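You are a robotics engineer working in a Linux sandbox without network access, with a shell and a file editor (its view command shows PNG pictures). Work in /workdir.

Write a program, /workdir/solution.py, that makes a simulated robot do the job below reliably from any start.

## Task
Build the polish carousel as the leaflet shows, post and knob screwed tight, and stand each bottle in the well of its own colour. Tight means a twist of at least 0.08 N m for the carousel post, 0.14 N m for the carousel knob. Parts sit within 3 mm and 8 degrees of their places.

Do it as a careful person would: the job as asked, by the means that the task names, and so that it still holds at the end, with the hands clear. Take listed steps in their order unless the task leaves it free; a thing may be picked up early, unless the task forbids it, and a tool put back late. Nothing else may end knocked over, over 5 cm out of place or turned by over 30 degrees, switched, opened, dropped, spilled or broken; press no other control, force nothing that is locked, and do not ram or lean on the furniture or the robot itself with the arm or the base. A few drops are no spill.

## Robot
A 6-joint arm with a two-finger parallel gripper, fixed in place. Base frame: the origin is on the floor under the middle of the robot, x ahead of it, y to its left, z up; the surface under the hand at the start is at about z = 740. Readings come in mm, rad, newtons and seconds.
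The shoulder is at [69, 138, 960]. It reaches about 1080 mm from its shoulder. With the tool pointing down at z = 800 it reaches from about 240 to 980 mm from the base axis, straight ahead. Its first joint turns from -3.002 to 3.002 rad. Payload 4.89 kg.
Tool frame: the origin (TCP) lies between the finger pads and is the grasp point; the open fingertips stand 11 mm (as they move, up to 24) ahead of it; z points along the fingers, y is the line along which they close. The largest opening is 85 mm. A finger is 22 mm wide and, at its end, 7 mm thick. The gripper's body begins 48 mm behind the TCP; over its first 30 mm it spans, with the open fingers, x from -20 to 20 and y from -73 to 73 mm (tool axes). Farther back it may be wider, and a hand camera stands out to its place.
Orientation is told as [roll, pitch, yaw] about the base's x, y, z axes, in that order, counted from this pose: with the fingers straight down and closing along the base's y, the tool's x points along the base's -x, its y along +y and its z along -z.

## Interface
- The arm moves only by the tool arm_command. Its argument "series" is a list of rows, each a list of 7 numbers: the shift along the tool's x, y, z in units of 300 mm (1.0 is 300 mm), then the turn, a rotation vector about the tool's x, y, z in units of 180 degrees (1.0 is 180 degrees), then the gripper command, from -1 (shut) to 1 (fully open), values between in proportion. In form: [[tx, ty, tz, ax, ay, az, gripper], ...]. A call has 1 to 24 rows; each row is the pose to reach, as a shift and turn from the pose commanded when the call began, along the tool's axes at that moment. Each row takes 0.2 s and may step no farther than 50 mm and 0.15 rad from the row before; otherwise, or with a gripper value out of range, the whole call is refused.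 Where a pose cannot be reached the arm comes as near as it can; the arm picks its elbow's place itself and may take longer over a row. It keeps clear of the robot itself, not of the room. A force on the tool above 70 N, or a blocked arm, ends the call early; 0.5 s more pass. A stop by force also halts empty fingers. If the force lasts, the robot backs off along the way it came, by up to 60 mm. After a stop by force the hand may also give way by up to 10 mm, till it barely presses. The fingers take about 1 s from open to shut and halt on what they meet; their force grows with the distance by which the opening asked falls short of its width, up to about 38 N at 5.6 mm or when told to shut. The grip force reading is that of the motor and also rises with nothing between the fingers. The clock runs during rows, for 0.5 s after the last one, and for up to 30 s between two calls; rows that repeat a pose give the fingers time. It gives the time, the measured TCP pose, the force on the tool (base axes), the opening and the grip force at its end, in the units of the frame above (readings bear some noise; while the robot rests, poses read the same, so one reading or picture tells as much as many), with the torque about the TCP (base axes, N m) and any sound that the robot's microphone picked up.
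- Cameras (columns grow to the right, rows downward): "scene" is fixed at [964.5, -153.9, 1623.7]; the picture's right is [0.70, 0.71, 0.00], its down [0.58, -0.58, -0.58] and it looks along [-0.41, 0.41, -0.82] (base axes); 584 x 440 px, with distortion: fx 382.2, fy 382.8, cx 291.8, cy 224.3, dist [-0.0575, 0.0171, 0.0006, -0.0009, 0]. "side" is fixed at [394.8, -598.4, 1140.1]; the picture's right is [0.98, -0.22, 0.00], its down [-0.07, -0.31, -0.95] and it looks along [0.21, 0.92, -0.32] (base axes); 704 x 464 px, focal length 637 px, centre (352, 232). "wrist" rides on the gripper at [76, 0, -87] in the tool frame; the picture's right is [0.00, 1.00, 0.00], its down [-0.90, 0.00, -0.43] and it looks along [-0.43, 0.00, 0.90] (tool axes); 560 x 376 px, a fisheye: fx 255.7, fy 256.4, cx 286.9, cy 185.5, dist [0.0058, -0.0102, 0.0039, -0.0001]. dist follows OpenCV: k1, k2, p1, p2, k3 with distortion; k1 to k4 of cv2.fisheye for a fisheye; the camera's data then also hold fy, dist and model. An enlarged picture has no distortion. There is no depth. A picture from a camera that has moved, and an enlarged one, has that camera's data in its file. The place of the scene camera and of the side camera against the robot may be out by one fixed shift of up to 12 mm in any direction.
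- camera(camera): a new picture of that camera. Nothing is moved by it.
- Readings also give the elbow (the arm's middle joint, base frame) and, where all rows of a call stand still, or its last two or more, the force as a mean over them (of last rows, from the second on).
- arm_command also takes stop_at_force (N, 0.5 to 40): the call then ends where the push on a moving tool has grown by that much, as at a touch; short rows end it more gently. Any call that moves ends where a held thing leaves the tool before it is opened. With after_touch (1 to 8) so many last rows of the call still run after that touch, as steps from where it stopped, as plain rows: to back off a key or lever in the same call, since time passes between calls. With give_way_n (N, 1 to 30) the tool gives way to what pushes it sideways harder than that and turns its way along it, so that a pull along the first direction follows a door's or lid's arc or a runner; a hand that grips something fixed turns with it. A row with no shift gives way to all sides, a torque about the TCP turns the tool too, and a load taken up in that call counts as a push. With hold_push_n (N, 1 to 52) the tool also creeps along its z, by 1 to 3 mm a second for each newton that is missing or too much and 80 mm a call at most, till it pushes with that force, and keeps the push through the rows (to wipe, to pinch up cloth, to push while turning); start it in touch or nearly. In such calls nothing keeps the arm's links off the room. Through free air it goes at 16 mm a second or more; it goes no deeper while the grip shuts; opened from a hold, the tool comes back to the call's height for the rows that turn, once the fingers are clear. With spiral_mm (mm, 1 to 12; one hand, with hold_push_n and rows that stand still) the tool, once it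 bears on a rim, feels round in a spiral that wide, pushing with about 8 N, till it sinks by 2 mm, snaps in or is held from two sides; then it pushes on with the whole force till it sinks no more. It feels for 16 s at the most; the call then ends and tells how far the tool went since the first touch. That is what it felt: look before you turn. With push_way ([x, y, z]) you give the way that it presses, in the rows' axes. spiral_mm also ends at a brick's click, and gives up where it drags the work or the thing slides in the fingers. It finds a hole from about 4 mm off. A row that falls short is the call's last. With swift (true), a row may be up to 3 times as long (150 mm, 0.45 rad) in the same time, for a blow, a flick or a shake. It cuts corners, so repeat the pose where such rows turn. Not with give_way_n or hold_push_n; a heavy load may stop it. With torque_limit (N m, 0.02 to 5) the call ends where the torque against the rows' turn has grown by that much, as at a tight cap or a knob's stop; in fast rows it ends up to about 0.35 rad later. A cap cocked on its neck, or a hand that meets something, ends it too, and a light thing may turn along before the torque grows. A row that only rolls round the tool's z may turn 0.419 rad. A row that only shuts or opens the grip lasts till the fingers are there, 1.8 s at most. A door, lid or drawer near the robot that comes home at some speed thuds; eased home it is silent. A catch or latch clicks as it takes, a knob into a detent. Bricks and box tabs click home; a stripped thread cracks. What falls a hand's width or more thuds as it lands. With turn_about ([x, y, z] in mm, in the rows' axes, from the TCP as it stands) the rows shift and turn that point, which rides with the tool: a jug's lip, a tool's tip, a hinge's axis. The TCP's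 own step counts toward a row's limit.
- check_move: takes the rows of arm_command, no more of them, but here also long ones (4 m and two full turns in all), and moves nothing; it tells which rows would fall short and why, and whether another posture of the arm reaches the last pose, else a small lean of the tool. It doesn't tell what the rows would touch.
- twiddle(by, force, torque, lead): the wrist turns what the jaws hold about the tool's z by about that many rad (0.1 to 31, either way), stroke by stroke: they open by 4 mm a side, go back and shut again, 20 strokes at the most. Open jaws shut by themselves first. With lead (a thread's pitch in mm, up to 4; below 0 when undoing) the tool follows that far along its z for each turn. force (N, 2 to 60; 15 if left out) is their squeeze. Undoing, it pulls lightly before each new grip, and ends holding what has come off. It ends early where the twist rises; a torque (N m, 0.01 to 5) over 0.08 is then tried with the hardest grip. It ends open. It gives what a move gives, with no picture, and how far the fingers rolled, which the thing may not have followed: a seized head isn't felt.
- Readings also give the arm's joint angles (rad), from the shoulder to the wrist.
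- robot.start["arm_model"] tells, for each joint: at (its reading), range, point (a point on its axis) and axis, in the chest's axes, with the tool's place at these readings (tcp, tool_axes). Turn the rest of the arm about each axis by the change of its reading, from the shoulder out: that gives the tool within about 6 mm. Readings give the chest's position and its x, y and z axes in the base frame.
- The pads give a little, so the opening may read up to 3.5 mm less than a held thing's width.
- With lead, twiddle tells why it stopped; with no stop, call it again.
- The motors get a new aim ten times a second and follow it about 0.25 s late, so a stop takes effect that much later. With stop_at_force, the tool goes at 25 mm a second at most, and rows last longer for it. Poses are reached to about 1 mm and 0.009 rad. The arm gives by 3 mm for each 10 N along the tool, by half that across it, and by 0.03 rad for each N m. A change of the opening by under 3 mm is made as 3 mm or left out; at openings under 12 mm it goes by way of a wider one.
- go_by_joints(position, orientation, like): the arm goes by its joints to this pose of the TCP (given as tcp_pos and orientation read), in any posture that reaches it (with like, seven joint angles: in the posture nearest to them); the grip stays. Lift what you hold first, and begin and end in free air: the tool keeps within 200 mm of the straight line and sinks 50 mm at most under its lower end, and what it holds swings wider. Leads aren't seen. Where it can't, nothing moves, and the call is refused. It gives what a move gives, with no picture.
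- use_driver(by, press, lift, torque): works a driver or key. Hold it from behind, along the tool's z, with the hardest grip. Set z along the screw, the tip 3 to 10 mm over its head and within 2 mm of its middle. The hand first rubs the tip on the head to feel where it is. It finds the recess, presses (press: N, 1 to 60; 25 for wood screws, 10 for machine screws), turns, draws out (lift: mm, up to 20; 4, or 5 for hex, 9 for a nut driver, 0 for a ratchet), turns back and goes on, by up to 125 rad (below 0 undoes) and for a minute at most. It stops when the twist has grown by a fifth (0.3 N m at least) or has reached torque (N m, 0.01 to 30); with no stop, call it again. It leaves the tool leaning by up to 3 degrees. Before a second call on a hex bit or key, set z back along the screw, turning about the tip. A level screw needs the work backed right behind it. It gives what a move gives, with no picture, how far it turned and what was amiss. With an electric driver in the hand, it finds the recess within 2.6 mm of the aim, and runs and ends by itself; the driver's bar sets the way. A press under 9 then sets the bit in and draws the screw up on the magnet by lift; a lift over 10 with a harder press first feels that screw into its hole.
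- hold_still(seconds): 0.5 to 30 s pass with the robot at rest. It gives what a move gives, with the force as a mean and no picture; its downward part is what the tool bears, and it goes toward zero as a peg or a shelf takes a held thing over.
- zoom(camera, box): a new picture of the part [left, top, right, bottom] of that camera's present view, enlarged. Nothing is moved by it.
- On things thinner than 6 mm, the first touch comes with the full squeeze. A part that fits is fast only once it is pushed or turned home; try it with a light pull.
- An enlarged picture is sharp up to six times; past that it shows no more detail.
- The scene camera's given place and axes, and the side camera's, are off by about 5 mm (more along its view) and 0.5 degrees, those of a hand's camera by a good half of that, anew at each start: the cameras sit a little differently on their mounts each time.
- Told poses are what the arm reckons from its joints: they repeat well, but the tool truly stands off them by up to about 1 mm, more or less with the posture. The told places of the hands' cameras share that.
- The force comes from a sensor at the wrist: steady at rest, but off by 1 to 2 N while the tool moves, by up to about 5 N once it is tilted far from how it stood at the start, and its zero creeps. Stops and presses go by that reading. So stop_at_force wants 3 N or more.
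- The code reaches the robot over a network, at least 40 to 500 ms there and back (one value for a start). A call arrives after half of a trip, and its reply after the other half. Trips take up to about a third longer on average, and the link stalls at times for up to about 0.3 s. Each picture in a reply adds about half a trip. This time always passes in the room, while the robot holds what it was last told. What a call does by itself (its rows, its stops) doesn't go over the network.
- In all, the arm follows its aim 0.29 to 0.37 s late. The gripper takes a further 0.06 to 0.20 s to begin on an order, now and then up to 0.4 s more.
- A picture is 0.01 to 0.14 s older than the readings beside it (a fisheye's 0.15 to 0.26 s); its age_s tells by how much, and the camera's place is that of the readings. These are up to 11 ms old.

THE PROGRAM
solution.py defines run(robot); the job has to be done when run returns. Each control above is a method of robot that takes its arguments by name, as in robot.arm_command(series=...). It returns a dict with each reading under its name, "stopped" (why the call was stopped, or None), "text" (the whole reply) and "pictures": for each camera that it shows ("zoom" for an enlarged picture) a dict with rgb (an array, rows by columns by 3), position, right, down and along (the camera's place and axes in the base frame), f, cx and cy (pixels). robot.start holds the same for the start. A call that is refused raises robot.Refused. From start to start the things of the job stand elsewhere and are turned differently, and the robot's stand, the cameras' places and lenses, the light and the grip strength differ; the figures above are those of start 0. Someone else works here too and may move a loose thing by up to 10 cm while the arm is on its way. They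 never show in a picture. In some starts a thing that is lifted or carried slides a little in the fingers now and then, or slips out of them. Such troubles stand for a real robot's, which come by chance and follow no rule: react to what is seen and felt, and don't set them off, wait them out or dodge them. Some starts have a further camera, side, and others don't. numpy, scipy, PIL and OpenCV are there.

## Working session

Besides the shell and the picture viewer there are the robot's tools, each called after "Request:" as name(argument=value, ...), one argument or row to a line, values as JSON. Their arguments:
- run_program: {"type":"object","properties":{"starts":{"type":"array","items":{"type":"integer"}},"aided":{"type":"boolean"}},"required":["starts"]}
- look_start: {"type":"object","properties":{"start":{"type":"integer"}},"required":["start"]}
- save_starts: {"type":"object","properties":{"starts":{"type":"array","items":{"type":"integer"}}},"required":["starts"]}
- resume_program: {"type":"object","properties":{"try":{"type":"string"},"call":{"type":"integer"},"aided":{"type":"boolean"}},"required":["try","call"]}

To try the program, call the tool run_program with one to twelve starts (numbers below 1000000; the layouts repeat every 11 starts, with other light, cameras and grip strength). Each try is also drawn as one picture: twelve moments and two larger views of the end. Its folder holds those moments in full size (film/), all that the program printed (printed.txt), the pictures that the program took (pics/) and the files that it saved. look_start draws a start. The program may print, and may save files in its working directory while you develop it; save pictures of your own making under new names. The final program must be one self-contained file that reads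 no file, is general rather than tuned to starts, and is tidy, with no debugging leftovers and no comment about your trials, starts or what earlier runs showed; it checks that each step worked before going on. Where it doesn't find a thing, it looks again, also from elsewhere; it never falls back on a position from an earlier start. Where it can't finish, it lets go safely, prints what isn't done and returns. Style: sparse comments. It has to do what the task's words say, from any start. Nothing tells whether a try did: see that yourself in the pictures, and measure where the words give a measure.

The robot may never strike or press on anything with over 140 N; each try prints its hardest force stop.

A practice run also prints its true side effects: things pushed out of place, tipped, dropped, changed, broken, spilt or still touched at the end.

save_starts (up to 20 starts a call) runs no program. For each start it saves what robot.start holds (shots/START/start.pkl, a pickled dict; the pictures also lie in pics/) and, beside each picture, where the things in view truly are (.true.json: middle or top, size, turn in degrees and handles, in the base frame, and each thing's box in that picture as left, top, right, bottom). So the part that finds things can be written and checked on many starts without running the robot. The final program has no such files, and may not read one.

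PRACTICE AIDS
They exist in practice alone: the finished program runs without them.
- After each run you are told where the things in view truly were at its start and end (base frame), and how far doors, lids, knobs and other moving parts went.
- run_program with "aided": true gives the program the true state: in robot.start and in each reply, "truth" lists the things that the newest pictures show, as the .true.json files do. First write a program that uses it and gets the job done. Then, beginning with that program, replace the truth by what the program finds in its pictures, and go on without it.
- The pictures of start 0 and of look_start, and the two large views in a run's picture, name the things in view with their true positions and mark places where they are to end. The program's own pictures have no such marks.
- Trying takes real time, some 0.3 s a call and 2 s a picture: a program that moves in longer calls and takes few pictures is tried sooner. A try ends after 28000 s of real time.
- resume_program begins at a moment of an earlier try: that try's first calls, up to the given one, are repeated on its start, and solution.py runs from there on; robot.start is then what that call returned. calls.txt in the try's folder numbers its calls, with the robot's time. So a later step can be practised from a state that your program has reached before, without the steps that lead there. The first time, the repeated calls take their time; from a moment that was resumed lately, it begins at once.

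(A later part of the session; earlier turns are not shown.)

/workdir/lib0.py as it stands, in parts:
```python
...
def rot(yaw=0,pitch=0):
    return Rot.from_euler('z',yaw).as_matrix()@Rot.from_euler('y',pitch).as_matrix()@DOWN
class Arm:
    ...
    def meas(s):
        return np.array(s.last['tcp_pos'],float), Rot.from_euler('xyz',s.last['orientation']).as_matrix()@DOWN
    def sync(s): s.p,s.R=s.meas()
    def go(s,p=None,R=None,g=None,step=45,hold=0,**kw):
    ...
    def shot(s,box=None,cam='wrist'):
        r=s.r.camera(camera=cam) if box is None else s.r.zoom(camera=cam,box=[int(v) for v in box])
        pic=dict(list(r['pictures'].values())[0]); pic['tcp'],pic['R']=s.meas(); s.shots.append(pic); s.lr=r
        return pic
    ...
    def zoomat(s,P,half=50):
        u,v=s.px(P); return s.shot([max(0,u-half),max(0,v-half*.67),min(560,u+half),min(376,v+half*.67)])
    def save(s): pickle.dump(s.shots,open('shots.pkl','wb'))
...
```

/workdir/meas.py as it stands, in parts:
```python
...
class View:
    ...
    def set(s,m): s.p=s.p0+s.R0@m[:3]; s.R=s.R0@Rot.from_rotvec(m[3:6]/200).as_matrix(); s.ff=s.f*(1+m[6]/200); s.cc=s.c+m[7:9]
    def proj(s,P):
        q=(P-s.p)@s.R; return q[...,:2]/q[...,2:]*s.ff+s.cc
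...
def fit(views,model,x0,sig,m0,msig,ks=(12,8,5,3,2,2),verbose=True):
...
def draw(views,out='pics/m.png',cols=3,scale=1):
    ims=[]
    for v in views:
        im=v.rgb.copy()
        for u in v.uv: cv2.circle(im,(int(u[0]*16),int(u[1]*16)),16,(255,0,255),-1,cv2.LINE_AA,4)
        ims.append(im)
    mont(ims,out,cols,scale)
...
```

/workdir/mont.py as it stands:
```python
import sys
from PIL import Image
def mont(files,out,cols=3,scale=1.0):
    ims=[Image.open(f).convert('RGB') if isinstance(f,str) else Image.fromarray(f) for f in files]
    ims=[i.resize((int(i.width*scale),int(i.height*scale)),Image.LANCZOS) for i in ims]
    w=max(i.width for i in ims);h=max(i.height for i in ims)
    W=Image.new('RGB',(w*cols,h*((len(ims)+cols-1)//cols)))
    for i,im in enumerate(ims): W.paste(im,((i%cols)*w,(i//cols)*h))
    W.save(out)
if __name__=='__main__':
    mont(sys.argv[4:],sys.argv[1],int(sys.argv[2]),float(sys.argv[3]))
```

View /workdir/pics/m.png

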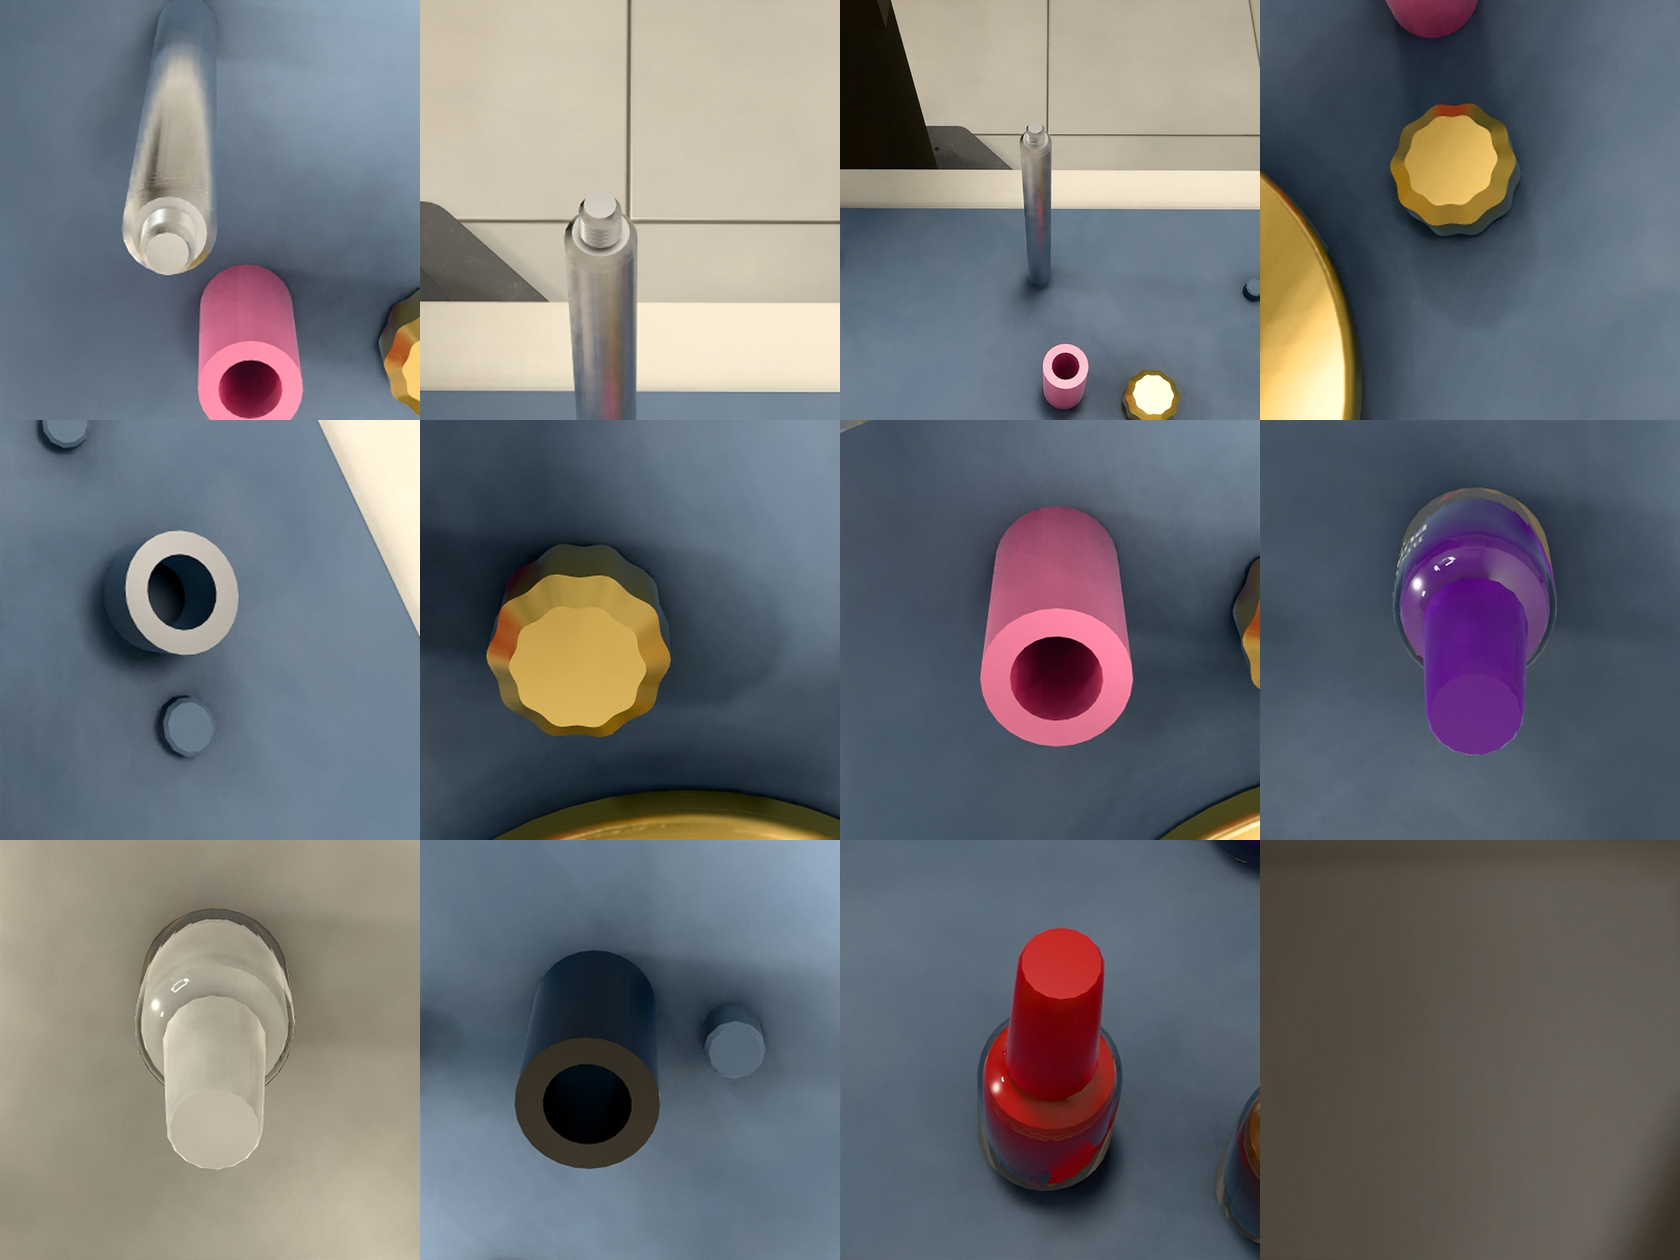

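View /workdir/pics/m2.png

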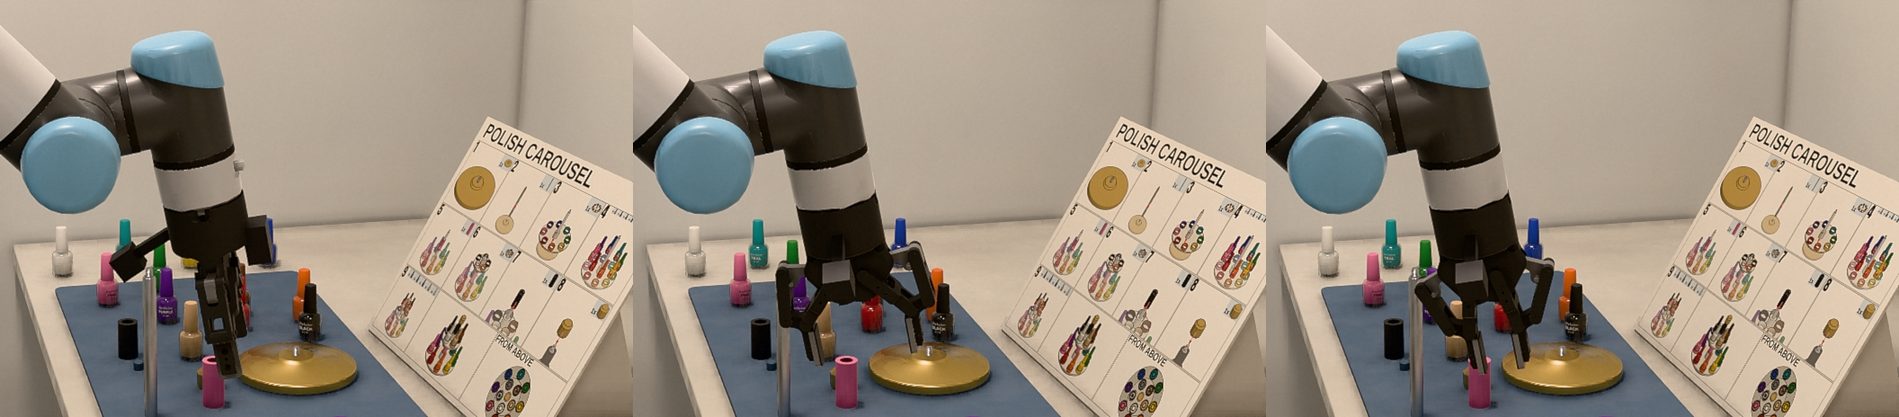

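```bash
cd /workdir; cat > t2.py <<'E'
from meas import *
S=pickle.load(open('runs/005_start3/shots.pkl','rb')); V=[View(p) for p in S]
m=np.array([-0.31,0.31,-0.74,-0.36,-0.11,-0.19,0,0,0]); Z=[0]*9
for v in V[:19]: v.set(m)
def bp(v,u,w,z):
    d=v.R@np.r_[(np.array([u,w])/.75-v.c)/v.f,1]; return v.p+d*(z-v.p[2])/d[2]
for z in (910,915,920,925): print(bp(V[0],168,252,z),bp(V[1],180,207,z))
def post(p):
    x,y,h,r,r2,ch,sr,sh,sr2=p; z=744.7
    return [(x,y,z,z+h-ch,r,r,0,'TS'),(x,y,z+h-ch,z+h,r,r2,0,'T'),(x,y,z+h,z+sh-.8,sr,sr,0,'BS'),(x,y,z+sh-.8,z+sh,sr,sr2,0,'T')]
p=[*bp(V[0],168,252,914.7)[:2],162,6.5,5.2,2,4,170,3.1]
p,_=fit([V[0],V[1],V[7]],post,p,[3,3,3,0,0,0,0,3,0],m,Z,ks=(20,14,10,8,6))
p,_=fit([V[0],V[1],V[7]],post,p,[3]*9,m,Z,ks=(8,6,4,3,2,2))
def sl(p):
    x,y,z,h,r,ri=p; return [(x,y,z,z+h,r,r,ri,'TtBS')]
p,_=fit([V[4],V[10],V[14]],sl,[*bp(V[14],216,257,797)[:2],744.7,52,12,7.2],[3]*6,m,Z,ks=(20,14,10,8,6,4,3,2))
for z in (780,790,800): print(bp(V[17],167,262,z),bp(V[11],182,172,z))
p,_=fit([V[5],V[11],V[17]],sl,[*bp(V[17],167,262,788)[:2],744.7,43,12,7.2],[3]*6,m,Z,ks=(20,14,10,8,6,4,3,2))
def kn(p):
    x,y,h,r,h2,r2=p; z=744.7; return [(x,y,z,z+h,r,r,0,'TBS'),(x,y,z+h,z+h2,r,r2,0,'T')]
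p,_=fit([V[3],V[9],V[13]],kn,[*bp(V[13],157,246,764)[:2],16,15,20,11],[3]*6,m,Z,ks=(20,14,10,8,6,5,5))
def bo(p):
    x,y,R,h1,rc,h2,rt,h=p; z=744.7
    return [(x,y,z,z+h1,R,R,0,'BS'),(x,y,z+h1,z+h2,R,rc,0,''),(x,y,z+h2,z+h,rc,rt,0,'TBS')]
p,_=fit([V[6],V[15]],bo,[453.7,543,14.5,30,8.5,37,7,69],[3,3,3,0,3,3,3,3],m,Z,ks=(14,10,8,6,4,3))
p,_=fit([V[18]],bo,[534.7,492,14.5,30,8.5,37,7,69],[3,3,3,0,3,3,3,0],m,Z,ks=(14,10,8,6,4,3))
draw([V[0],V[1],V[13],V[15]],cols=4,scale=.75)
ims=[]
for i,ax in ((-4,0),(-2,1),(-1,1)):
    v=V[i]; a,z=np.meshgrid(np.arange(-120,120,.5),np.arange(-220,40,.5)); L=np.zeros(a.shape+(3,));L[...,ax]=a;L[...,2]=z
    uv=v.proj(L@S[i]['R'].T+S[i]['tcp']).astype(np.float32); im=cv2.remap(v.rgb,uv[...,0],uv[...,1],cv2.INTER_CUBIC); im=(255*(im/255)**.6).astype(np.uint8)
    for k in range(-120,120,20): cv2.line(im,(2*(k+120),0),(2*(k+120),520),(255,255,0) if k==0 else (0,160,0),1); cv2.putText(im,str(k),(2*(k+120),12),0,.35,(255,0,0))
    for k in range(-220,40,20): cv2.line(im,(0,2*(k+220)),(480,2*(k+220)),(255,255,0) if k==0 else (0,160,0),1); cv2.putText(im,str(k),(0,2*(k+220)),0,.35,(255,0,0))
    ims.append(im)
S0=pickle.load(open('runs/003_start0/shots.pkl','rb')); v=View(S0[6]); a,b=np.meshgrid(np.arange(-30,30,.2),np.arange(-50,54,.2)); d=np.array([.5,.866,0]);e=np.array([.866,-.5,0])
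uv=v.proj(np.array([549,652,754.5])+a[...,None]*e+b[...,None]*d).astype(np.float32); im=cv2.remap(v.rgb,uv[...,0],uv[...,1],cv2.INTER_CUBIC); im[::50]=255; im[:,::50]=255; ims.append(im)
mont(ims,'pics/m2.png',4)
E
python3 t2.py
```

```text
[381.15725716 255.37117056 910.        ] [380.23931376 255.15114653 910.        ]
[379.45397738 255.52335251 915.        ] [383.68541815 255.27415215 915.        ]
[377.7506976  255.67553445 920.        ] [387.13152254 255.39715778 920.        ]
[376.04741783 255.8277164  925.        ] [390.57762693 255.5201634  925.        ]
[380.83 255.24 159.19   6.5    5.2    2.     4.   167.09   3.1 ] [-0.31  0.31 -0.74 -0.36 -0.11 -0.19  0.    0.    0.  ] [1.17, 1.35, 1.17]
[380.78 255.2  158.28   6.96   5.57   2.36   3.89 166.97   3.02] [-0.31  0.31 -0.74 -0.36 -0.11 -0.19  0.    0.    0.  ] [0.67, 0.48, 0.39]
[452.43 270.13 745.3   51.54  11.97   7.24] [-0.31  0.31 -0.74 -0.36 -0.11 -0.19  0.    0.    0.  ] [0.19, 0.77, 0.39]
[389.29898519 432.65737561 780.        ] [384.504352   432.59685042 780.        ]
[384.54567237 433.06843233 790.        ] [385.97209582 432.22191858 790.        ]
[379.79235956 433.47948905 800.        ] [387.43983964 431.84698675 800.        ]
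[385.67 432.95 744.55  43.97  11.92   7.27] [-0.31  0.31 -0.74 -0.36 -0.11 -0.19  0.    0.    0.  ] [0.24, 0.99, 0.34]
[460.4  319.88  15.39  14.35  22.29  11.  ] [-0.31  0.31 -0.74 -0.36 -0.11 -0.19  0.    0.    0.  ] [1.36, 1.39, 1.76]
[453.63 542.79  14.07  30.     8.82  35.07   6.6   68.62] [-0.31  0.31 -0.74 -0.36 -0.11 -0.19  0.    0.    0.  ] [0.73, 0.66]
[534.86 491.99  14.26  30.     9.06  36.08   6.61  69.  ] [-0.31  0.31 -0.74 -0.36 -0.11 -0.19  0.    0.    0.  ] [0.63]
```

View /workdir/pics/m.png

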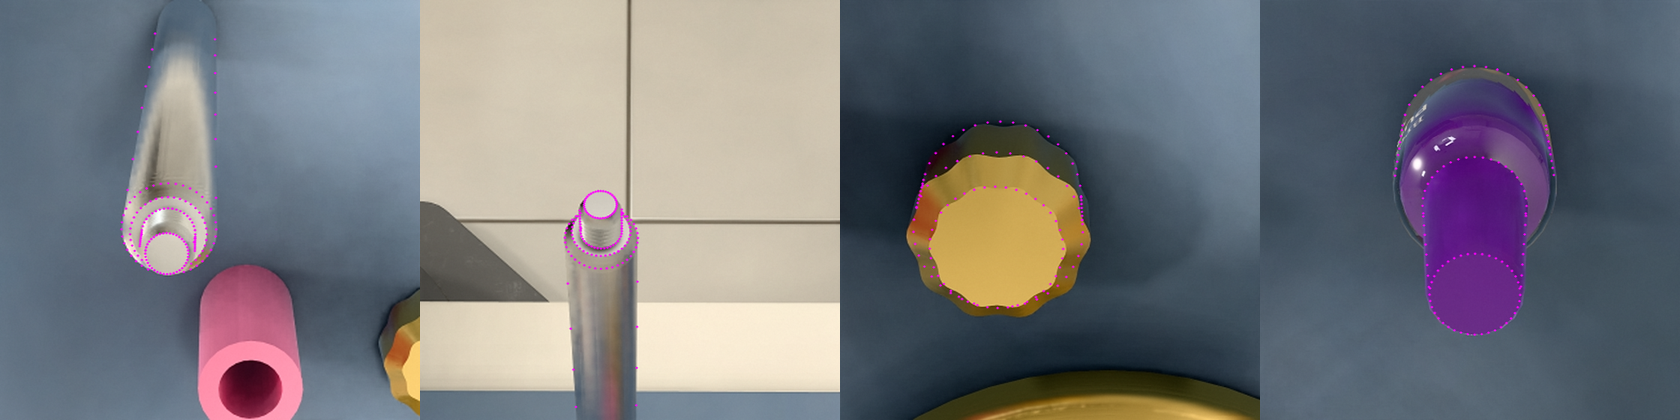

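View /workdir/pics/m2.png

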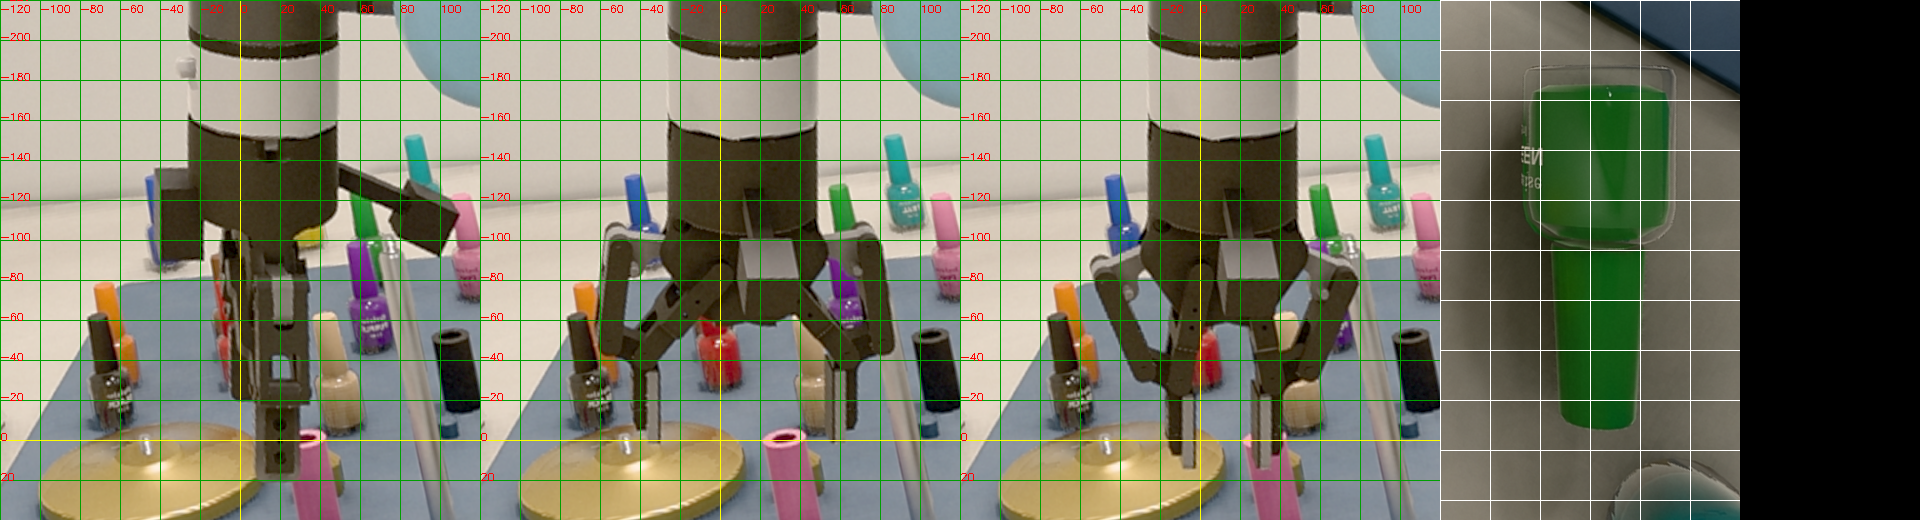

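```bash
cd /workdir; cat >> lib0.py <<'E'
SKIP=('time','tcp_pos','orient','contact_f','ft_t','gripper_w','grasp_f','joint','elbow','chest')
def say(tag,r):
    print(tag,r['time'],r['tcp_pos'],r['orientation'],'F',r['contact_force'],'T',r['ft_torque'],'w',r['gripper_width'],r['grasp_force'],'|'.join(l for l in r['text'].split('\n') if not l.startswith(SKIP)))
Z=744.7; B=np.array([565.74,340.13])
E
cat lib0.py > solution.py; cat >> solution.py <<'E'
def run(robot):
    a=Arm(robot); P=[380.78,255.2]
    a.go([*P,Z+220],rot(),g=34); a.go([*P,Z+145],step=25,hold=1); say('grip',a.go(g=0,hold=1))
    say('lift',a.go([*P,Z+235],step=20,hold=3))
    a.go([*B,Z+235]); say('hover',a.go([*B,Z+145+38],step=20,hold=3)); a.zoomat([*B,Z+35],25); a.zoomat([*B,Z+120],70)
    say('touch',a.go([*B,Z+145+24],step=1.5,stop_at_force=4))
    say('still',robot.hold_still(seconds=.5))
    for i in range(4):
        r=a.last=robot.twiddle(by=25,force=20,torque=.11,lead=1.25); a.sync(); say('tw',r); print(list(r),r['stopped'])
        if 'twist' in r['text'] or r['stopped']: break
    a.zoomat([*B,Z+25],25)
    a.go(g=34); a.go([*B,Z+260],hold=2);  a.zoomat([*B,Z+180],40)
    a.save()
E
```

```text
(no output)
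```

Request:
run_program(
  starts=[3],
)

```text
start 3: the program ran to its end; ended at 107 s after 16 calls; force stops 0; side effects: none; picture: runs/006_start3/film.png
truly, at the start (base frame, mm): red lacquer middle [534.0, 492.0, 780.0], turned -132.0 degrees; orange lacquer middle [621.0, 504.0, 780.0], turned 156.0 degrees; yellow lacquer middle [532.0, 773.0, 774.0], turned 110.0 degrees; green lacquer middle [467.0, 665.0, 780.0], turned -82.0 degrees; teal lacquer middle [442.0, 794.0, 774.0], turned -24.0 degrees; blue lacquer middle [639.0, 756.0, 774.0], turned -145.0 degrees; purple lacquer middle [453.0, 543.0, 780.0], turned -16.0 degrees; pink lacquer middle [390.0, 623.0, 780.0], turned 18.0 degrees; large tier middle [562.0, 78.0, 761.0], turned -90.0 degrees; white lacquer middle [350.0, 778.0, 774.0], turned 134.0 degrees; beige lacquer middle [457.0, 413.0, 780.0], turned 131.0 degrees; brown lacquer middle [547.0, 543.0, 780.0], turned -91.0 degrees; grey lacquer middle [562.0, 683.0, 780.0], turned -39.0 degrees; black lacquer middle [612.0, 445.0, 780.0], turned -40.0 degrees; small tier middle [367.0, 52.0, 761.0], turned -109.0 degrees; pink sleeve middle [452.0, 270.0, 772.0], turned -77.0 degrees
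truly, at the end (base frame, mm): red lacquer middle [534.0, 492.0, 780.0], turned -132.0 degrees; orange lacquer middle [621.0, 504.0, 780.0], turned 156.0 degrees; yellow lacquer middle [532.0, 773.0, 774.0], turned 110.0 degrees; green lacquer middle [467.0, 665.0, 780.0], turned -82.0 degrees; teal lacquer middle [442.0, 794.0, 774.0], turned -24.0 degrees; blue lacquer middle [639.0, 756.0, 774.0], turned -145.0 degrees; purple lacquer middle [453.0, 543.0, 780.0], turned -16.0 degrees; pink lacquer middle [390.0, 623.0, 780.0], turned 18.0 degrees; large tier middle [562.0, 78.0, 761.0], turned -90.0 degrees; white lacquer middle [350.0, 778.0, 774.0], turned 134.0 degrees; beige lacquer middle [457.0, 413.0, 780.0], turned 131.0 degrees; brown lacquer middle [547.0, 543.0, 780.0], turned -91.0 degrees; grey lacquer middle [562.0, 683.0, 780.0], turned -39.0 degrees; black lacquer middle [612.0, 445.0, 780.0], turned -40.0 degrees; small tier middle [367.0, 52.0, 761.0], turned -109.0 degrees; pink sleeve middle [452.0, 270.0, 772.0], turned -77.0 degrees
grip 5.5 [380.5, 255.2, 889.6] [0.0, 0.0, 0.0] F [0.2, 0.4, 0.8] T [-0.05, 0.03, 0.02] w 13.9 38.5 mean force: [0.22, 0.26, 0.55]
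lift 8.1 [380.0, 254.9, 979.4] [0.0, 0.0, 0.0] F [0.2, -0.1, -0.5] T [0.03, 0.05, -0.01] w 13.9 39.0 mean force: [0.0, -0.08, -0.55]
hover 12.2 [566.0, 340.1, 927.7] [0.0, 0.0, 0.0] F [0.0, 0.3, -0.1] T [-0.05, -0.01, 0.02] w 13.9 38.4 mean force: [0.1, 0.51, -0.26]
touch 15.9 [565.5, 339.8, 915.6] [0.0, 0.0, 0.0] F [-0.2, 0.1, 0.9] T [-0.05, 0.06, 0.02] w 13.9 39.4 stopped in row 10: the force on the tool changed by as much as was asked; the commanded pose now lies on the row's line, as far along as the tool got
still 17.2 [565.4, 339.8, 915.6] [0.0, 0.0, 0.0] F [-0.2, 0.3, 0.7] T [-0.07, 0.01, 0.03] w 13.9 38.5 mean force: [-0.18, 0.27, 0.66]
tw 80.6 [565.1, 339.9, 913.0] [0.002, -0.014, -2.272] F [0.2, 0.4, 0.3] T [-0.06, 0.04, 0.01] w 21.4 0.0 mean force: [-0.01, 0.27, 0.26]|fingers rolled: 17.977|strokes: 7
['stopped', 'text', 'time', 'tcp_pos', 'orientation', 'contact_force', 'mean force', 'ft_torque', 'gripper_width', 'grasp_force', 'joint angles', 'elbow', 'chest position', 'chest axes', 'fingers rolled', 'strokes', 'pictures'] None
tw 103.1 [565.3, 340.2, 912.9] [0.003, 0.005, 1.171] F [-0.4, 0.4, 0.2] T [-0.06, -0.04, 0.0] w 21.4 0.0 mean force: [-0.19, 0.63, 0.18]|fingers rolled: 0.663|strokes: 2|stopped: the twist at the wrist rose to the torque asked for
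['stopped', 'text', 'time', 'tcp_pos', 'orientation', 'contact_force', 'mean force', 'ft_torque', 'gripper_width', 'grasp_force', 'joint angles', 'elbow', 'chest position', 'chest axes', 'fingers rolled', 'strokes', 'pictures'] the twist at the wrist rose to the torque asked for
```

```bash
cd /workdir; cat runs/006_start3/calls.txt | tr '\n' ';'; python3 -c "
import pickle;from mont import mont
S=pickle.load(open('runs/006_start3/shots.pkl','rb'))
mont([s['rgb'] for s in S],'pics/m.png',4,0.75)"
```

```text
1 1.8 s arm_command;2 3.6 s arm_command;3 5.5 s arm_command;4 8.1 s arm_command;5 10.1 s arm_command;6 12.2 s arm_command;7 12.5 s zoom;8 12.9 s zoom;9 15.9 s arm_command;10 17.2 s hold_still;11 80.6 s twiddle;12 103.1 s twiddle;13 103.4 s zoom;14 104.9 s arm_command;15 106.9 s arm_command;16 107.2 s zoom;
```

View /workdir/pics/m.png

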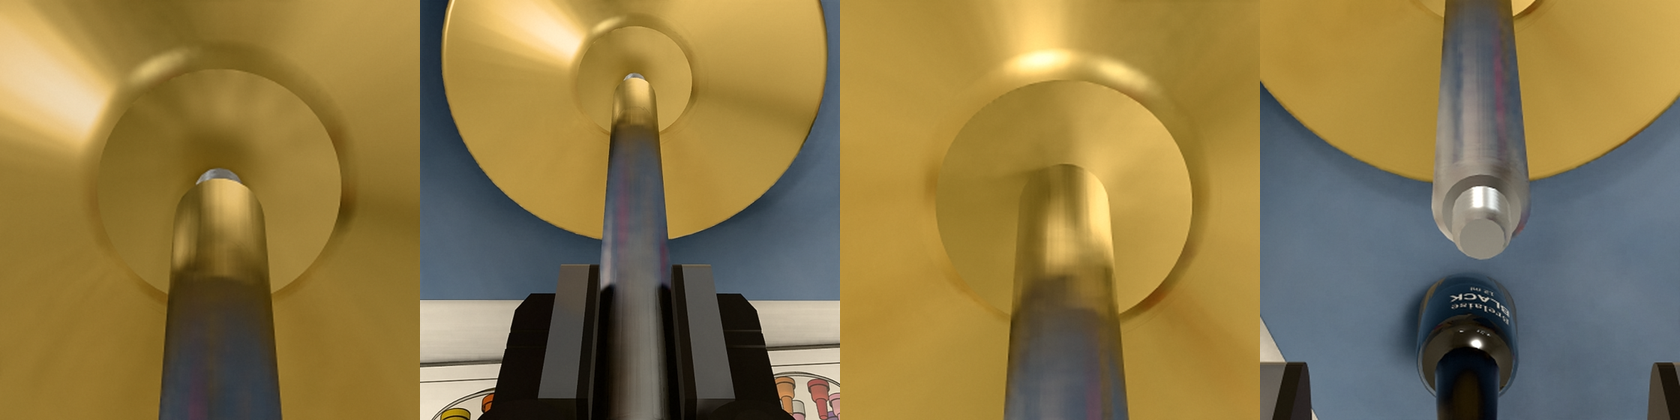

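```bash
cd /workdir; cat >> lib0.py <<'E'
def fine(a,p,R=None):
    R=a.R if R is None else R; p=np.array(p,float); a.go(p,R,hold=1); out=[]
    for i in range(4):
        m,M=a.meas(); e=p-m; er=Rot.from_matrix(R@M.T).as_rotvec(); out.append((e.round(2).tolist(),(er*1000).round().tolist()))
        if np.linalg.norm(e)<.2 and np.linalg.norm(er)<.002: break
        a.sync(); a.go(p,R,hold=1)
    print('  fine',out)
def up(p,h): return np.array(p,float)+[0,0,h]
def carry(a,tag,P,R,w,Q,R2,enter,top=1010,force=5):
    a.go([*a.p[:2],top]); a.go([*P[:2],top],R,g=w+14); fine(a,up(P,35),R); a.go(P,step=15,hold=1); say(tag+' grip',a.go(g=0,hold=1))
    a.go(up(P,20),step=10); say('lift',a.go([*P[:2],top],hold=3)); a.go([*Q[:2],top],R2); fine(a,up(Q,enter+4),R2); a.shot([180,120,390,290])
    if enter>30:
        say('in',a.go(up(Q,enter-25),step=2,stop_at_force=force,hold=2)); 
        if a.last['stopped']: raise SystemExit
    say('down',a.go(up(Q,-3),step=5,stop_at_force=force)); print('   left',(a.meas()[0]-Q).round(1))
E
cat lib0.py > solution.py; cat >> solution.py <<'E'
def run(robot):
  a=Arm(robot)
  try:
    print(robot.check_move(series=[[0,0,0,0,0,0,0],[-3,0,0,0,0,0,0]]))
    carry(a,'knob',[460.4,319.88,Z+27],rot(1.57),30,[430,180,Z+27],rot(1.57),0); a.go(g=42,hold=1)
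    R=rot(1.57,-.7); o=-12*R[:,2]
    carry(a,'large',o+[562.77,78.04,Z+23],R,28,o+[*B,Z+45],R,167); a.go(g=40,hold=1); a.go(a.p-40*R[:,2])
    carry(a,'red',[534.8,492,Z+69],rot(),16,[B[0]-77.8,B[1],Z+69+26],rot(0),12,top=1030); a.go(g=30,hold=1); a.go(up(a.p,50),hold=1); a.shot([150,60,410,290])
    R=rot(1.57,-.56); o=-12*R[:,2]
    carry(a,'pink',o+[452.43,270.13,Z+42],R,24,o+[*B,Z+52+42],R,137,top=1030); a.go(g=38,hold=1); a.go(a.p-40*R[:,2])
    carry(a,'small',[367.73,51.98,Z+41],rot(0),28,[*B,Z+104+41],rot(.33),85,top=1030); a.go(g=38,hold=1)
    carry(a,'black',[385.67,432.95,Z+44],rot(0),24,[*B,Z+134+44],rot(0),55,top=1030); a.go(g=38,hold=1)
    carry(a,'knob',[430,180,Z+27],rot(1.57),30,[*B,Z+180+27],rot(1.57),9)
    for i in range(4):
        r=a.last=robot.twiddle(by=25,force=20,torque=.18,lead=1.25); a.sync(); say('tw',r)
        if r['stopped']: break
    a.go(g=50); a.go(up(a.p,60),hold=2); a.shot([150,60,410,290])
  except SystemExit: pass
  a.save()
E
```

```text
(no output)
```

Request:
resume_program(
  try="006_start3",
  call=15,
)

```text
start 3: the program ran to its end; ended at 249 s after 85 calls; force stops 0; side effects: carousel spacer is still touched; picture: runs/007_start3/film.png
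truly, at the start (base frame, mm): red lacquer middle [534.0, 492.0, 780.0], turned -132.0 degrees; orange lacquer middle [621.0, 504.0, 780.0], turned 156.0 degrees; yellow lacquer middle [532.0, 773.0, 774.0], turned 110.0 degrees; green lacquer middle [467.0, 665.0, 780.0], turned -82.0 degrees; teal lacquer middle [442.0, 794.0, 774.0], turned -24.0 degrees; blue lacquer middle [639.0, 756.0, 774.0], turned -145.0 degrees; purple lacquer middle [453.0, 543.0, 780.0], turned -16.0 degrees; pink lacquer middle [390.0, 623.0, 780.0], turned 18.0 degrees; large tier middle [562.0, 78.0, 761.0], turned -90.0 degrees; white lacquer middle [350.0, 778.0, 774.0], turned 134.0 degrees; beige lacquer middle [457.0, 413.0, 780.0], turned 131.0 degrees; brown lacquer middle [547.0, 543.0, 780.0], turned -91.0 degrees; grey lacquer middle [562.0, 683.0, 780.0], turned -39.0 degrees; black lacquer middle [612.0, 445.0, 780.0], turned -40.0 degrees; small tier middle [367.0, 52.0, 761.0], turned -109.0 degrees; pink sleeve middle [452.0, 270.0, 772.0], turned -77.0 degrees
truly, at the end (base frame, mm): red lacquer middle [487.0, 340.0, 807.0], turned -132.0 degrees; orange lacquer middle [621.0, 504.0, 780.0], turned 156.0 degrees; yellow lacquer middle [532.0, 773.0, 774.0], turned 110.0 degrees; green lacquer middle [467.0, 665.0, 780.0], turned -82.0 degrees; teal lacquer middle [442.0, 794.0, 774.0], turned -24.0 degrees; blue lacquer middle [639.0, 756.0, 774.0], turned -145.0 degrees; purple lacquer middle [453.0, 543.0, 780.0], turned -16.0 degrees; pink lacquer middle [390.0, 623.0, 780.0], turned 18.0 degrees; large tier middle [565.0, 340.0, 783.0], turned -89.0 degrees; white lacquer middle [350.0, 778.0, 774.0], turned 134.0 degrees; beige lacquer middle [457.0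, 413.0, 780.0], turned 131.0 degrees; brown lacquer middle [547.0, 543.0, 780.0], turned -91.0 degrees; grey lacquer middle [562.0, 683.0, 780.0], turned -39.0 degrees; black lacquer middle [612.0, 445.0, 780.0], turned -40.0 degrees; small tier middle [367.0, 52.0, 761.0], turned -109.0 degrees; pink sleeve middle [565.0, 340.0, 950.0], turned -77.0 degrees
 [-1.0, -0.8, -2.2] T [0.13, -0.1, -0.1] w 28.1 38.7 mean force: [-1.35, -0.69, -1.4]
  fine [([-1.97, -0.0, -0.42], [-2.0, -7.0, 2.0]), ([0.23, -0.7, 0.18], [4.0, 2.0, 4.0]), ([-0.67, 0.7, -0.22], [4.0, 2.0, 4.0]), ([0.43, -0.3, 0.28], [-7.0, -3.0, -6.0])]
in 170.8 [565.6, 332.9, 941.1] [0.0, -0.694, 1.574] F [-1.3, -1.0, -1.7] T [0.07, -0.09, -0.07] w 28.1 38.8 mean force: [-1.39, -0.99, -1.66]
down 178.7 [565.4, 332.7, 799.6] [0.005, -0.696, 1.572] F [-1.9, -0.7, 0.8] T [0.13, -0.14, -0.15] w 28.1 38.7 stopped in row 5: the force on the tool changed by as much as was asked; the commanded pose now lies on the row's line, as far along as the tool got
   left [-0.3  0.3  0.7]
  fine [([-0.9, 0.1, -0.1], [0.0, 5.0, 5.0]), ([0.2, -0.1, -0.4], [-5.0, -2.0, -3.0]), ([-0.3, 0.9, 0.5], [5.0, 2.0, 4.0]), ([-0.2, -0.7, 0.3], [0.0, -5.0, -5.0])]
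red grip 198.0 [534.4, 492.0, 814.1] [0.004, -0.007, -0.003] F [0.0, 0.4, 0.7] T [-0.07, -0.01, 0.01] w 15.8 39.2 mean force: [-0.07, 0.32, 0.52]
lift 201.9 [533.8, 491.2, 1030.7] [0.004, -0.007, -0.004] F [0.1, 0.7, -0.4] T [-0.09, 0.03, 0.0] w 15.8 38.6 mean force: [-0.35, 0.53, -0.12]
  fine [([1.14, 0.03, -0.2], [-4.0, 7.0, 4.0]), ([0.04, 0.43, 0.2], [-0.0, -5.0, 3.0]), ([-0.46, -0.47, 0.2], [4.0, 2.0, -6.0]), ([0.04, 0.03, -0.7], [-5.0, 0.0, 2.0])]
down 213.3 [488.2, 339.9, 840.0] [-0.002, 0.004, -0.001] F [-0.2, 0.6, 1.2] T [-0.06, -0.04, 0.01] w 15.8 39.2 stopped in row 4: the force on the tool changed by as much as was asked; the commanded pose now lies on the row's line, as far along as the tool got
   left [ 0.3 -0.2  0.3]
  fine [([0.82, 0.16, 0.07], [5.0, 4.0, -0.0]), ([0.92, 0.16, 0.07], [-7.0, 2.0, 0.0]), ([-0.78, -0.14, -0.03], [-0.0, -3.0, 1.0]), ([-0.78, -0.14, -0.03], [-0.0, -3.0, 1.0])]
pink grip 233.3 [451.8, 263.9, 797.1] [-0.005, -0.555, 1.573] F [-0.7, -1.0, 0.8] T [0.1, -0.06, -0.03] w 23.1 38.7 mean force: [-0.57, -0.88, 0.69]
lift 237.2 [451.2, 264.4, 1029.6] [-0.005, -0.555, 1.573] F [-0.5, -0.6, -0.1] T [0.1, -0.08, -0.05] w 23.1 38.9 mean force: [-1.14, -0.57, 0.23]
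  fine [([1.03, -0.74, -0.03], [3.0, 3.0, -2.0]), ([0.43, -0.24, 0.27], [3.0, 3.0, -2.0]), ([-0.47, 0.46, 0.37], [-0.0, -4.0, -2.0]), ([0.63, -0.14, -0.53], [-2.0, 3.0, 5.0])]
in 248.8 [565.5, 333.6, 975.1] [-0.002, -0.562, 1.576] F [-1.8, -0.7, -0.4] T [0.09, -0.09, -0.08] w 23.1 38.7 stopped in row 11: the force on the tool changed by as much as was asked; the commanded pose now lies on the row's line, as far along as the tool got
```

```bash
cd /workdir; head -12 runs/007_start3/printed.txt | cut -c1-700; python3 -c "
import pickle;from mont import mont
S=pickle.load(open('runs/007_start3/shots.pkl','rb'))
mont([s['rgb'] for s in S],'pics/m.png',5,0.65)"
cat lib0.py > solution.py; cat >> solution.py <<'E'
def run(robot):
    a=Arm(robot)
    def log(t):
        m,M=a.meas(); print(t,(m-a.p).round(1),(Rot.from_matrix(M@a.R.T).as_rotvec()*1000).round(),a.last['time'])
    P=np.array([560,340,1000.])
    a.go(P,rot()); log('arrive')
    for i in range(3): a.go(hold=2*i); log('stay')
    for d in ([0,0,30],[0,0,30],[30,0,0],[-30,0,0],[0,30,0]):
        a.go(P+d); log('out'); a.go(P); log(f'back{d}')
    for i in range(6): a.go(a.p+[.25,0,0]); log('x+.25')
    for i in range(4): a.go(a.p+[0,0,-3],step=1); log('z-3')
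    a.go(P,rot(1.57,-.6)); log('tilt')
    for i in range(2): a.go(hold=3); log('stay')
    for i in range(4): a.go(a.p+[0,0,-5],step=2); log('z-5')
    a.go(P,rot()); log('untilt')
    for i in range(2): a.go(a.p+[0,0,-5],step=2); log('z-5')
E
```

```text
{'stopped': None, 'text': 'would fall short: row 2 (row 2: joint 3 at its end (1 is at the shoulder); short by 601.0 mm and 0.0 rad; no clear posture reaches the last pose from here)', 'would fall short': 'row 2 (row 2: joint 3 at its end (1 is at the shoulder); short by 601.0 mm and 0.0 rad; no clear posture reaches the last pose from here)', 'pictures': {}}
  fine [([0.0, 0.28, -0.2], [2.0, 0.0, -5.0]), ([0.0, 0.28, -0.3], [2.0, -0.0, 4.0]), ([0.0, 0.28, -0.3], [2.0, -0.0, 4.0]), ([0.2, -1.22, 0.9], [-3.0, -7.0, -4.0])]
knob grip 121.0 [460.3, 319.4, 771.8] [-0.004, -0.007, 1.574] F [-0.1, 0.5, 0.9] T [-0.04, -0.01, 0.01] w 29.7 38.7 mean force: [-0.29, 0.35, 0.89]
lift 124.8 [459.9, 318.9, 1009.9] [-0.003, -0.005, 1.574] F [-0.1, 0.4, -0.6] T [-0.06, -0.01, 0.0] w 29.7 39.1 mean force: [-0.75, 0.3, -0.02]
  fine [([0.1, 0.3, -0.1], [-7.0, 5.0, -4.0]), ([0.1, 0.3, 0.0], [2.0, -0.0, 4.0]), ([0.1, 0.3, -0.1], [2.0, -0.0, 4.0]), ([-0.5, -0.7, 0.3], [1.0, 0.0, -4.0])]
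down 136.2 [429.8, 179.8, 771.9] [0.0, 0.001, 1.574] F [-0.3, 0.8, 1.4] T [-0.1, -0.06, 0.02] w 29.7 38.8 stopped in row 2: the force on the tool changed by as much as was asked; the commanded pose now lies on the row's line, as far along as the tool got
   left [-0.2 -0.2  0.2]
  fine [([0.36, 0.91, 0.48], [-2.0, 2.0, 4.0]), ([-0.04, -0.09, -0.42], [0.0, 2.0, 4.0]), ([-0.24, -0.09, 0.48], [-0.0, 1.0, -5.0]), ([-0.24, 0.01, 0.48], [-0.0, 2.0, -4.0])]
large grip 153.3 [562.3, 70.8, 777.7] [0.013, -0.696, 1.559] F [-2.6, -1.7, 2.2] T [0.08, -0.03, -0.01] w 28.1 39.0 mean force: [-1.55, -0.41, 0.88]
lift 157.2 [564.0, 70.7, 1010.1] [0.014, -0.696, 1.557] F [-1.0, -0.8, -2.2] T [0.13, -0.1, -0.1] w 28.1 38.7 mean force: [-1.35, -0.69, -1.4]
  fine [([-1.97, -0.0, -0.42], [-2.0, -7.0, 2.0]), ([0.23, -0.7, 0.18], [4.0, 2.0, 4.0]), ([-0.67, 0.7, -0.22], [4.0, 2.0, 4.0]), ([0.43, -0.3, 0.28], [-7.0, -3.0, -6.0])]
in 170.8 [565.6, 332.9, 941.1] [0.0, -0.694, 1.574] F [-1.3, -1.0, -1.7] T [0.07, -0.09, -0.07] w 28.1 38.8 mean force: [-1.39, -0.99, -1.66]
```

View /workdir/pics/m.png

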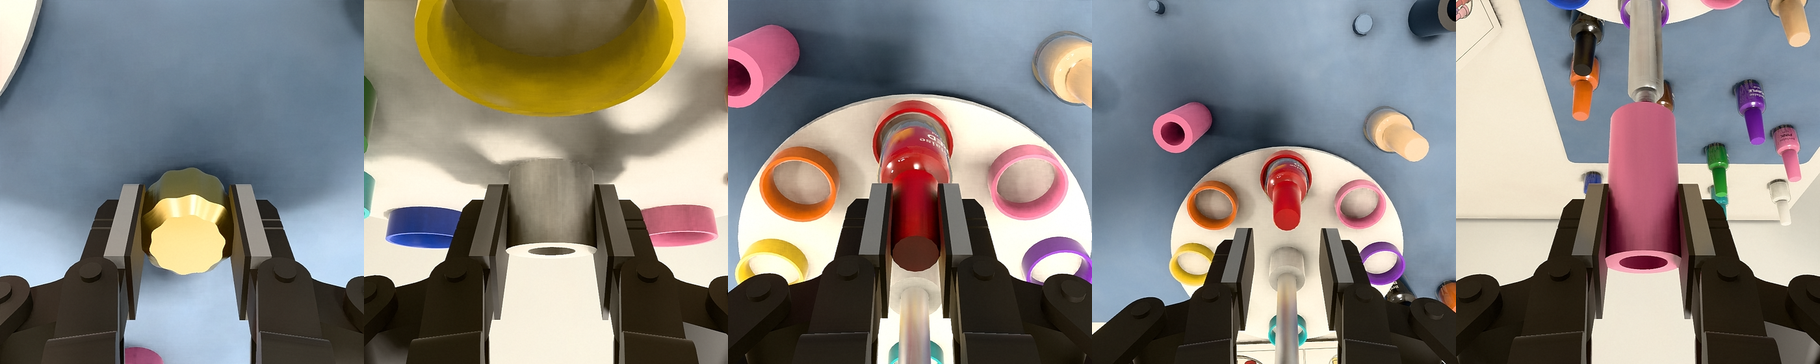

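Request:
run_program(
  starts=[3],
)

```text
start 3: the program ran to its end; ended at 51 s after 34 calls; force stops 0; side effects: none; picture: runs/008_start3/film.png
truly, at the start (base frame, mm): red lacquer middle [534.0, 492.0, 780.0], turned -132.0 degrees; orange lacquer middle [621.0, 504.0, 780.0], turned 156.0 degrees; yellow lacquer middle [532.0, 773.0, 774.0], turned 110.0 degrees; green lacquer middle [467.0, 665.0, 780.0], turned -82.0 degrees; teal lacquer middle [442.0, 794.0, 774.0], turned -24.0 degrees; blue lacquer middle [639.0, 756.0, 774.0], turned -145.0 degrees; purple lacquer middle [453.0, 543.0, 780.0], turned -16.0 degrees; pink lacquer middle [390.0, 623.0, 780.0], turned 18.0 degrees; large tier middle [562.0, 78.0, 761.0], turned -90.0 degrees; white lacquer middle [350.0, 778.0, 774.0], turned 134.0 degrees; beige lacquer middle [457.0, 413.0, 780.0], turned 131.0 degrees; brown lacquer middle [547.0, 543.0, 780.0], turned -91.0 degrees; grey lacquer middle [562.0, 683.0, 780.0], turned -39.0 degrees; black lacquer middle [612.0, 445.0, 780.0], turned -40.0 degrees; small tier middle [367.0, 52.0, 761.0], turned -109.0 degrees; pink sleeve middle [452.0, 270.0, 772.0], turned -77.0 degrees
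truly, at the end (base frame, mm): red lacquer middle [534.0, 492.0, 780.0], turned -132.0 degrees; orange lacquer middle [621.0, 504.0, 780.0], turned 156.0 degrees; yellow lacquer middle [532.0, 773.0, 774.0], turned 110.0 degrees; green lacquer middle [467.0, 665.0, 780.0], turned -82.0 degrees; teal lacquer middle [442.0, 794.0, 774.0], turned -24.0 degrees; blue lacquer middle [639.0, 756.0, 774.0], turned -145.0 degrees; purple lacquer middle [453.0, 543.0, 780.0], turned -16.0 degrees; pink lacquer middle [390.0, 623.0, 780.0], turned 18.0 degrees; large tier middle [562.0, 78.0, 761.0], turned -90.0 degrees; white lacquer middle [350.0, 778.0, 774.0], turned 134.0 degrees; beige lacquer middle [457.0, 413.0, 780.0], turned 131.0 degrees; brown lacquer middle [547.0, 543.0, 780.0], turned -91.0 degrees; grey lacquer middle [562.0, 683.0, 780.0], turned -39.0 degrees; black lacquer middle [612.0, 445.0, 780.0], turned -40.0 degrees; small tier middle [367.0, 52.0, 761.0], turned -109.0 degrees; pink sleeve middle [452.0, 270.0, 772.0], turned -77.0 degrees
arrive [-0.1 -0.1 -0.8] [0. 1. 0.] 2.0
stay [ 0.1 -0.3  0.1] [0. 0. 0.] 3.1
stay [ 0.1 -0.3  0.1] [0. 0. 0.] 4.7
stay [ 0.1 -0.3  0.1] [0. 0. 0.] 6.6
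out [-0.1 -0.1 -0.5] [0. 0. 0.] 7.8
back[0, 0, 30] [ 0.2 -0.2 -0.4] [0. 1. 0.] 8.9
out [-0.2 -0.1 -0.4] [0. 0. 0.] 10.1
back[0, 0, 30] [ 0.  -0.2  0.1] [0. 1. 0.] 11.2
out [-0.2 -0.3  0.1] [0. 1. 0.] 12.4
back[30, 0, 0] [-0.2 -0.2 -0.7] [ 0. -2.  0.] 13.5
out [ 0.  -0.6 -0.5] [0. 0. 0.] 14.7
back[-30, 0, 0] [-0.2 -0.6 -0.7] [0. 1. 0.] 15.8
out [-0.2  0.2 -0.4] [-2.  0.  0.] 16.9
back[0, 30, 0] [-0.3 -0.1 -0.7] [2. 0. 0.] 18.1
x+.25 [-0.6 -0.1 -0.4] [0. 0. 0.] 19.2
x+.25 [-0.9 -0.1 -0.4] [0. 0. 0.] 20.3
x+.25 [-1.1 -0.1 -0.4] [0. 0. 0.] 21.5
x+.25 [-0.3 -0.8 -0.2] [0. 0. 0.] 22.6
x+.25 [-0.5 -0.8 -0.2] [0. 0. 0.] 23.7
x+.25 [-0.2  0.4 -0.2] [0. 0. 0.] 24.9
z-3 [-0.3  0.3 -0.5] [0. 0. 0.] 26.4
z-3 [-0.7  0.2 -0.3] [0. 0. 0.] 28.0
z-3 [-0.4  0.1 -0.1] [0. 0. 0.] 29.5
z-3 [-0.4  0.3  0.2] [0. 0. 0.] 31.1
tilt [-0.2 -0.2 -0.5] [-2.  3. -1.] 34.4
stay [-0.2 -0.3 -0.4] [-3.  4. -1.] 36.1
stay [-0.2 -0.3 -0.4] [-3.  4. -1.] 37.9
z-5 [-0.2 -0.4 -0.4] [-3.  4. -1.] 39.4
z-5 [-0.1 -0.3 -0.1] [-2.  4. -1.] 41.0
z-5 [-0.3 -0.2 -0.3] [-3.  4. -1.] 42.5
z-5 [-0.1 -0.2 -0.4] [-2.  4. -1.] 44.0
untilt [-0.7  0.1 -0.3] [ 0.  2. -2.] 47.5
z-5 [-0.6  0.2  0.1] [ 0.  2. -2.] 49.0
z-5 [-0.5  0.5 -0.2] [ 2.  2. -2.] 50.6
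```

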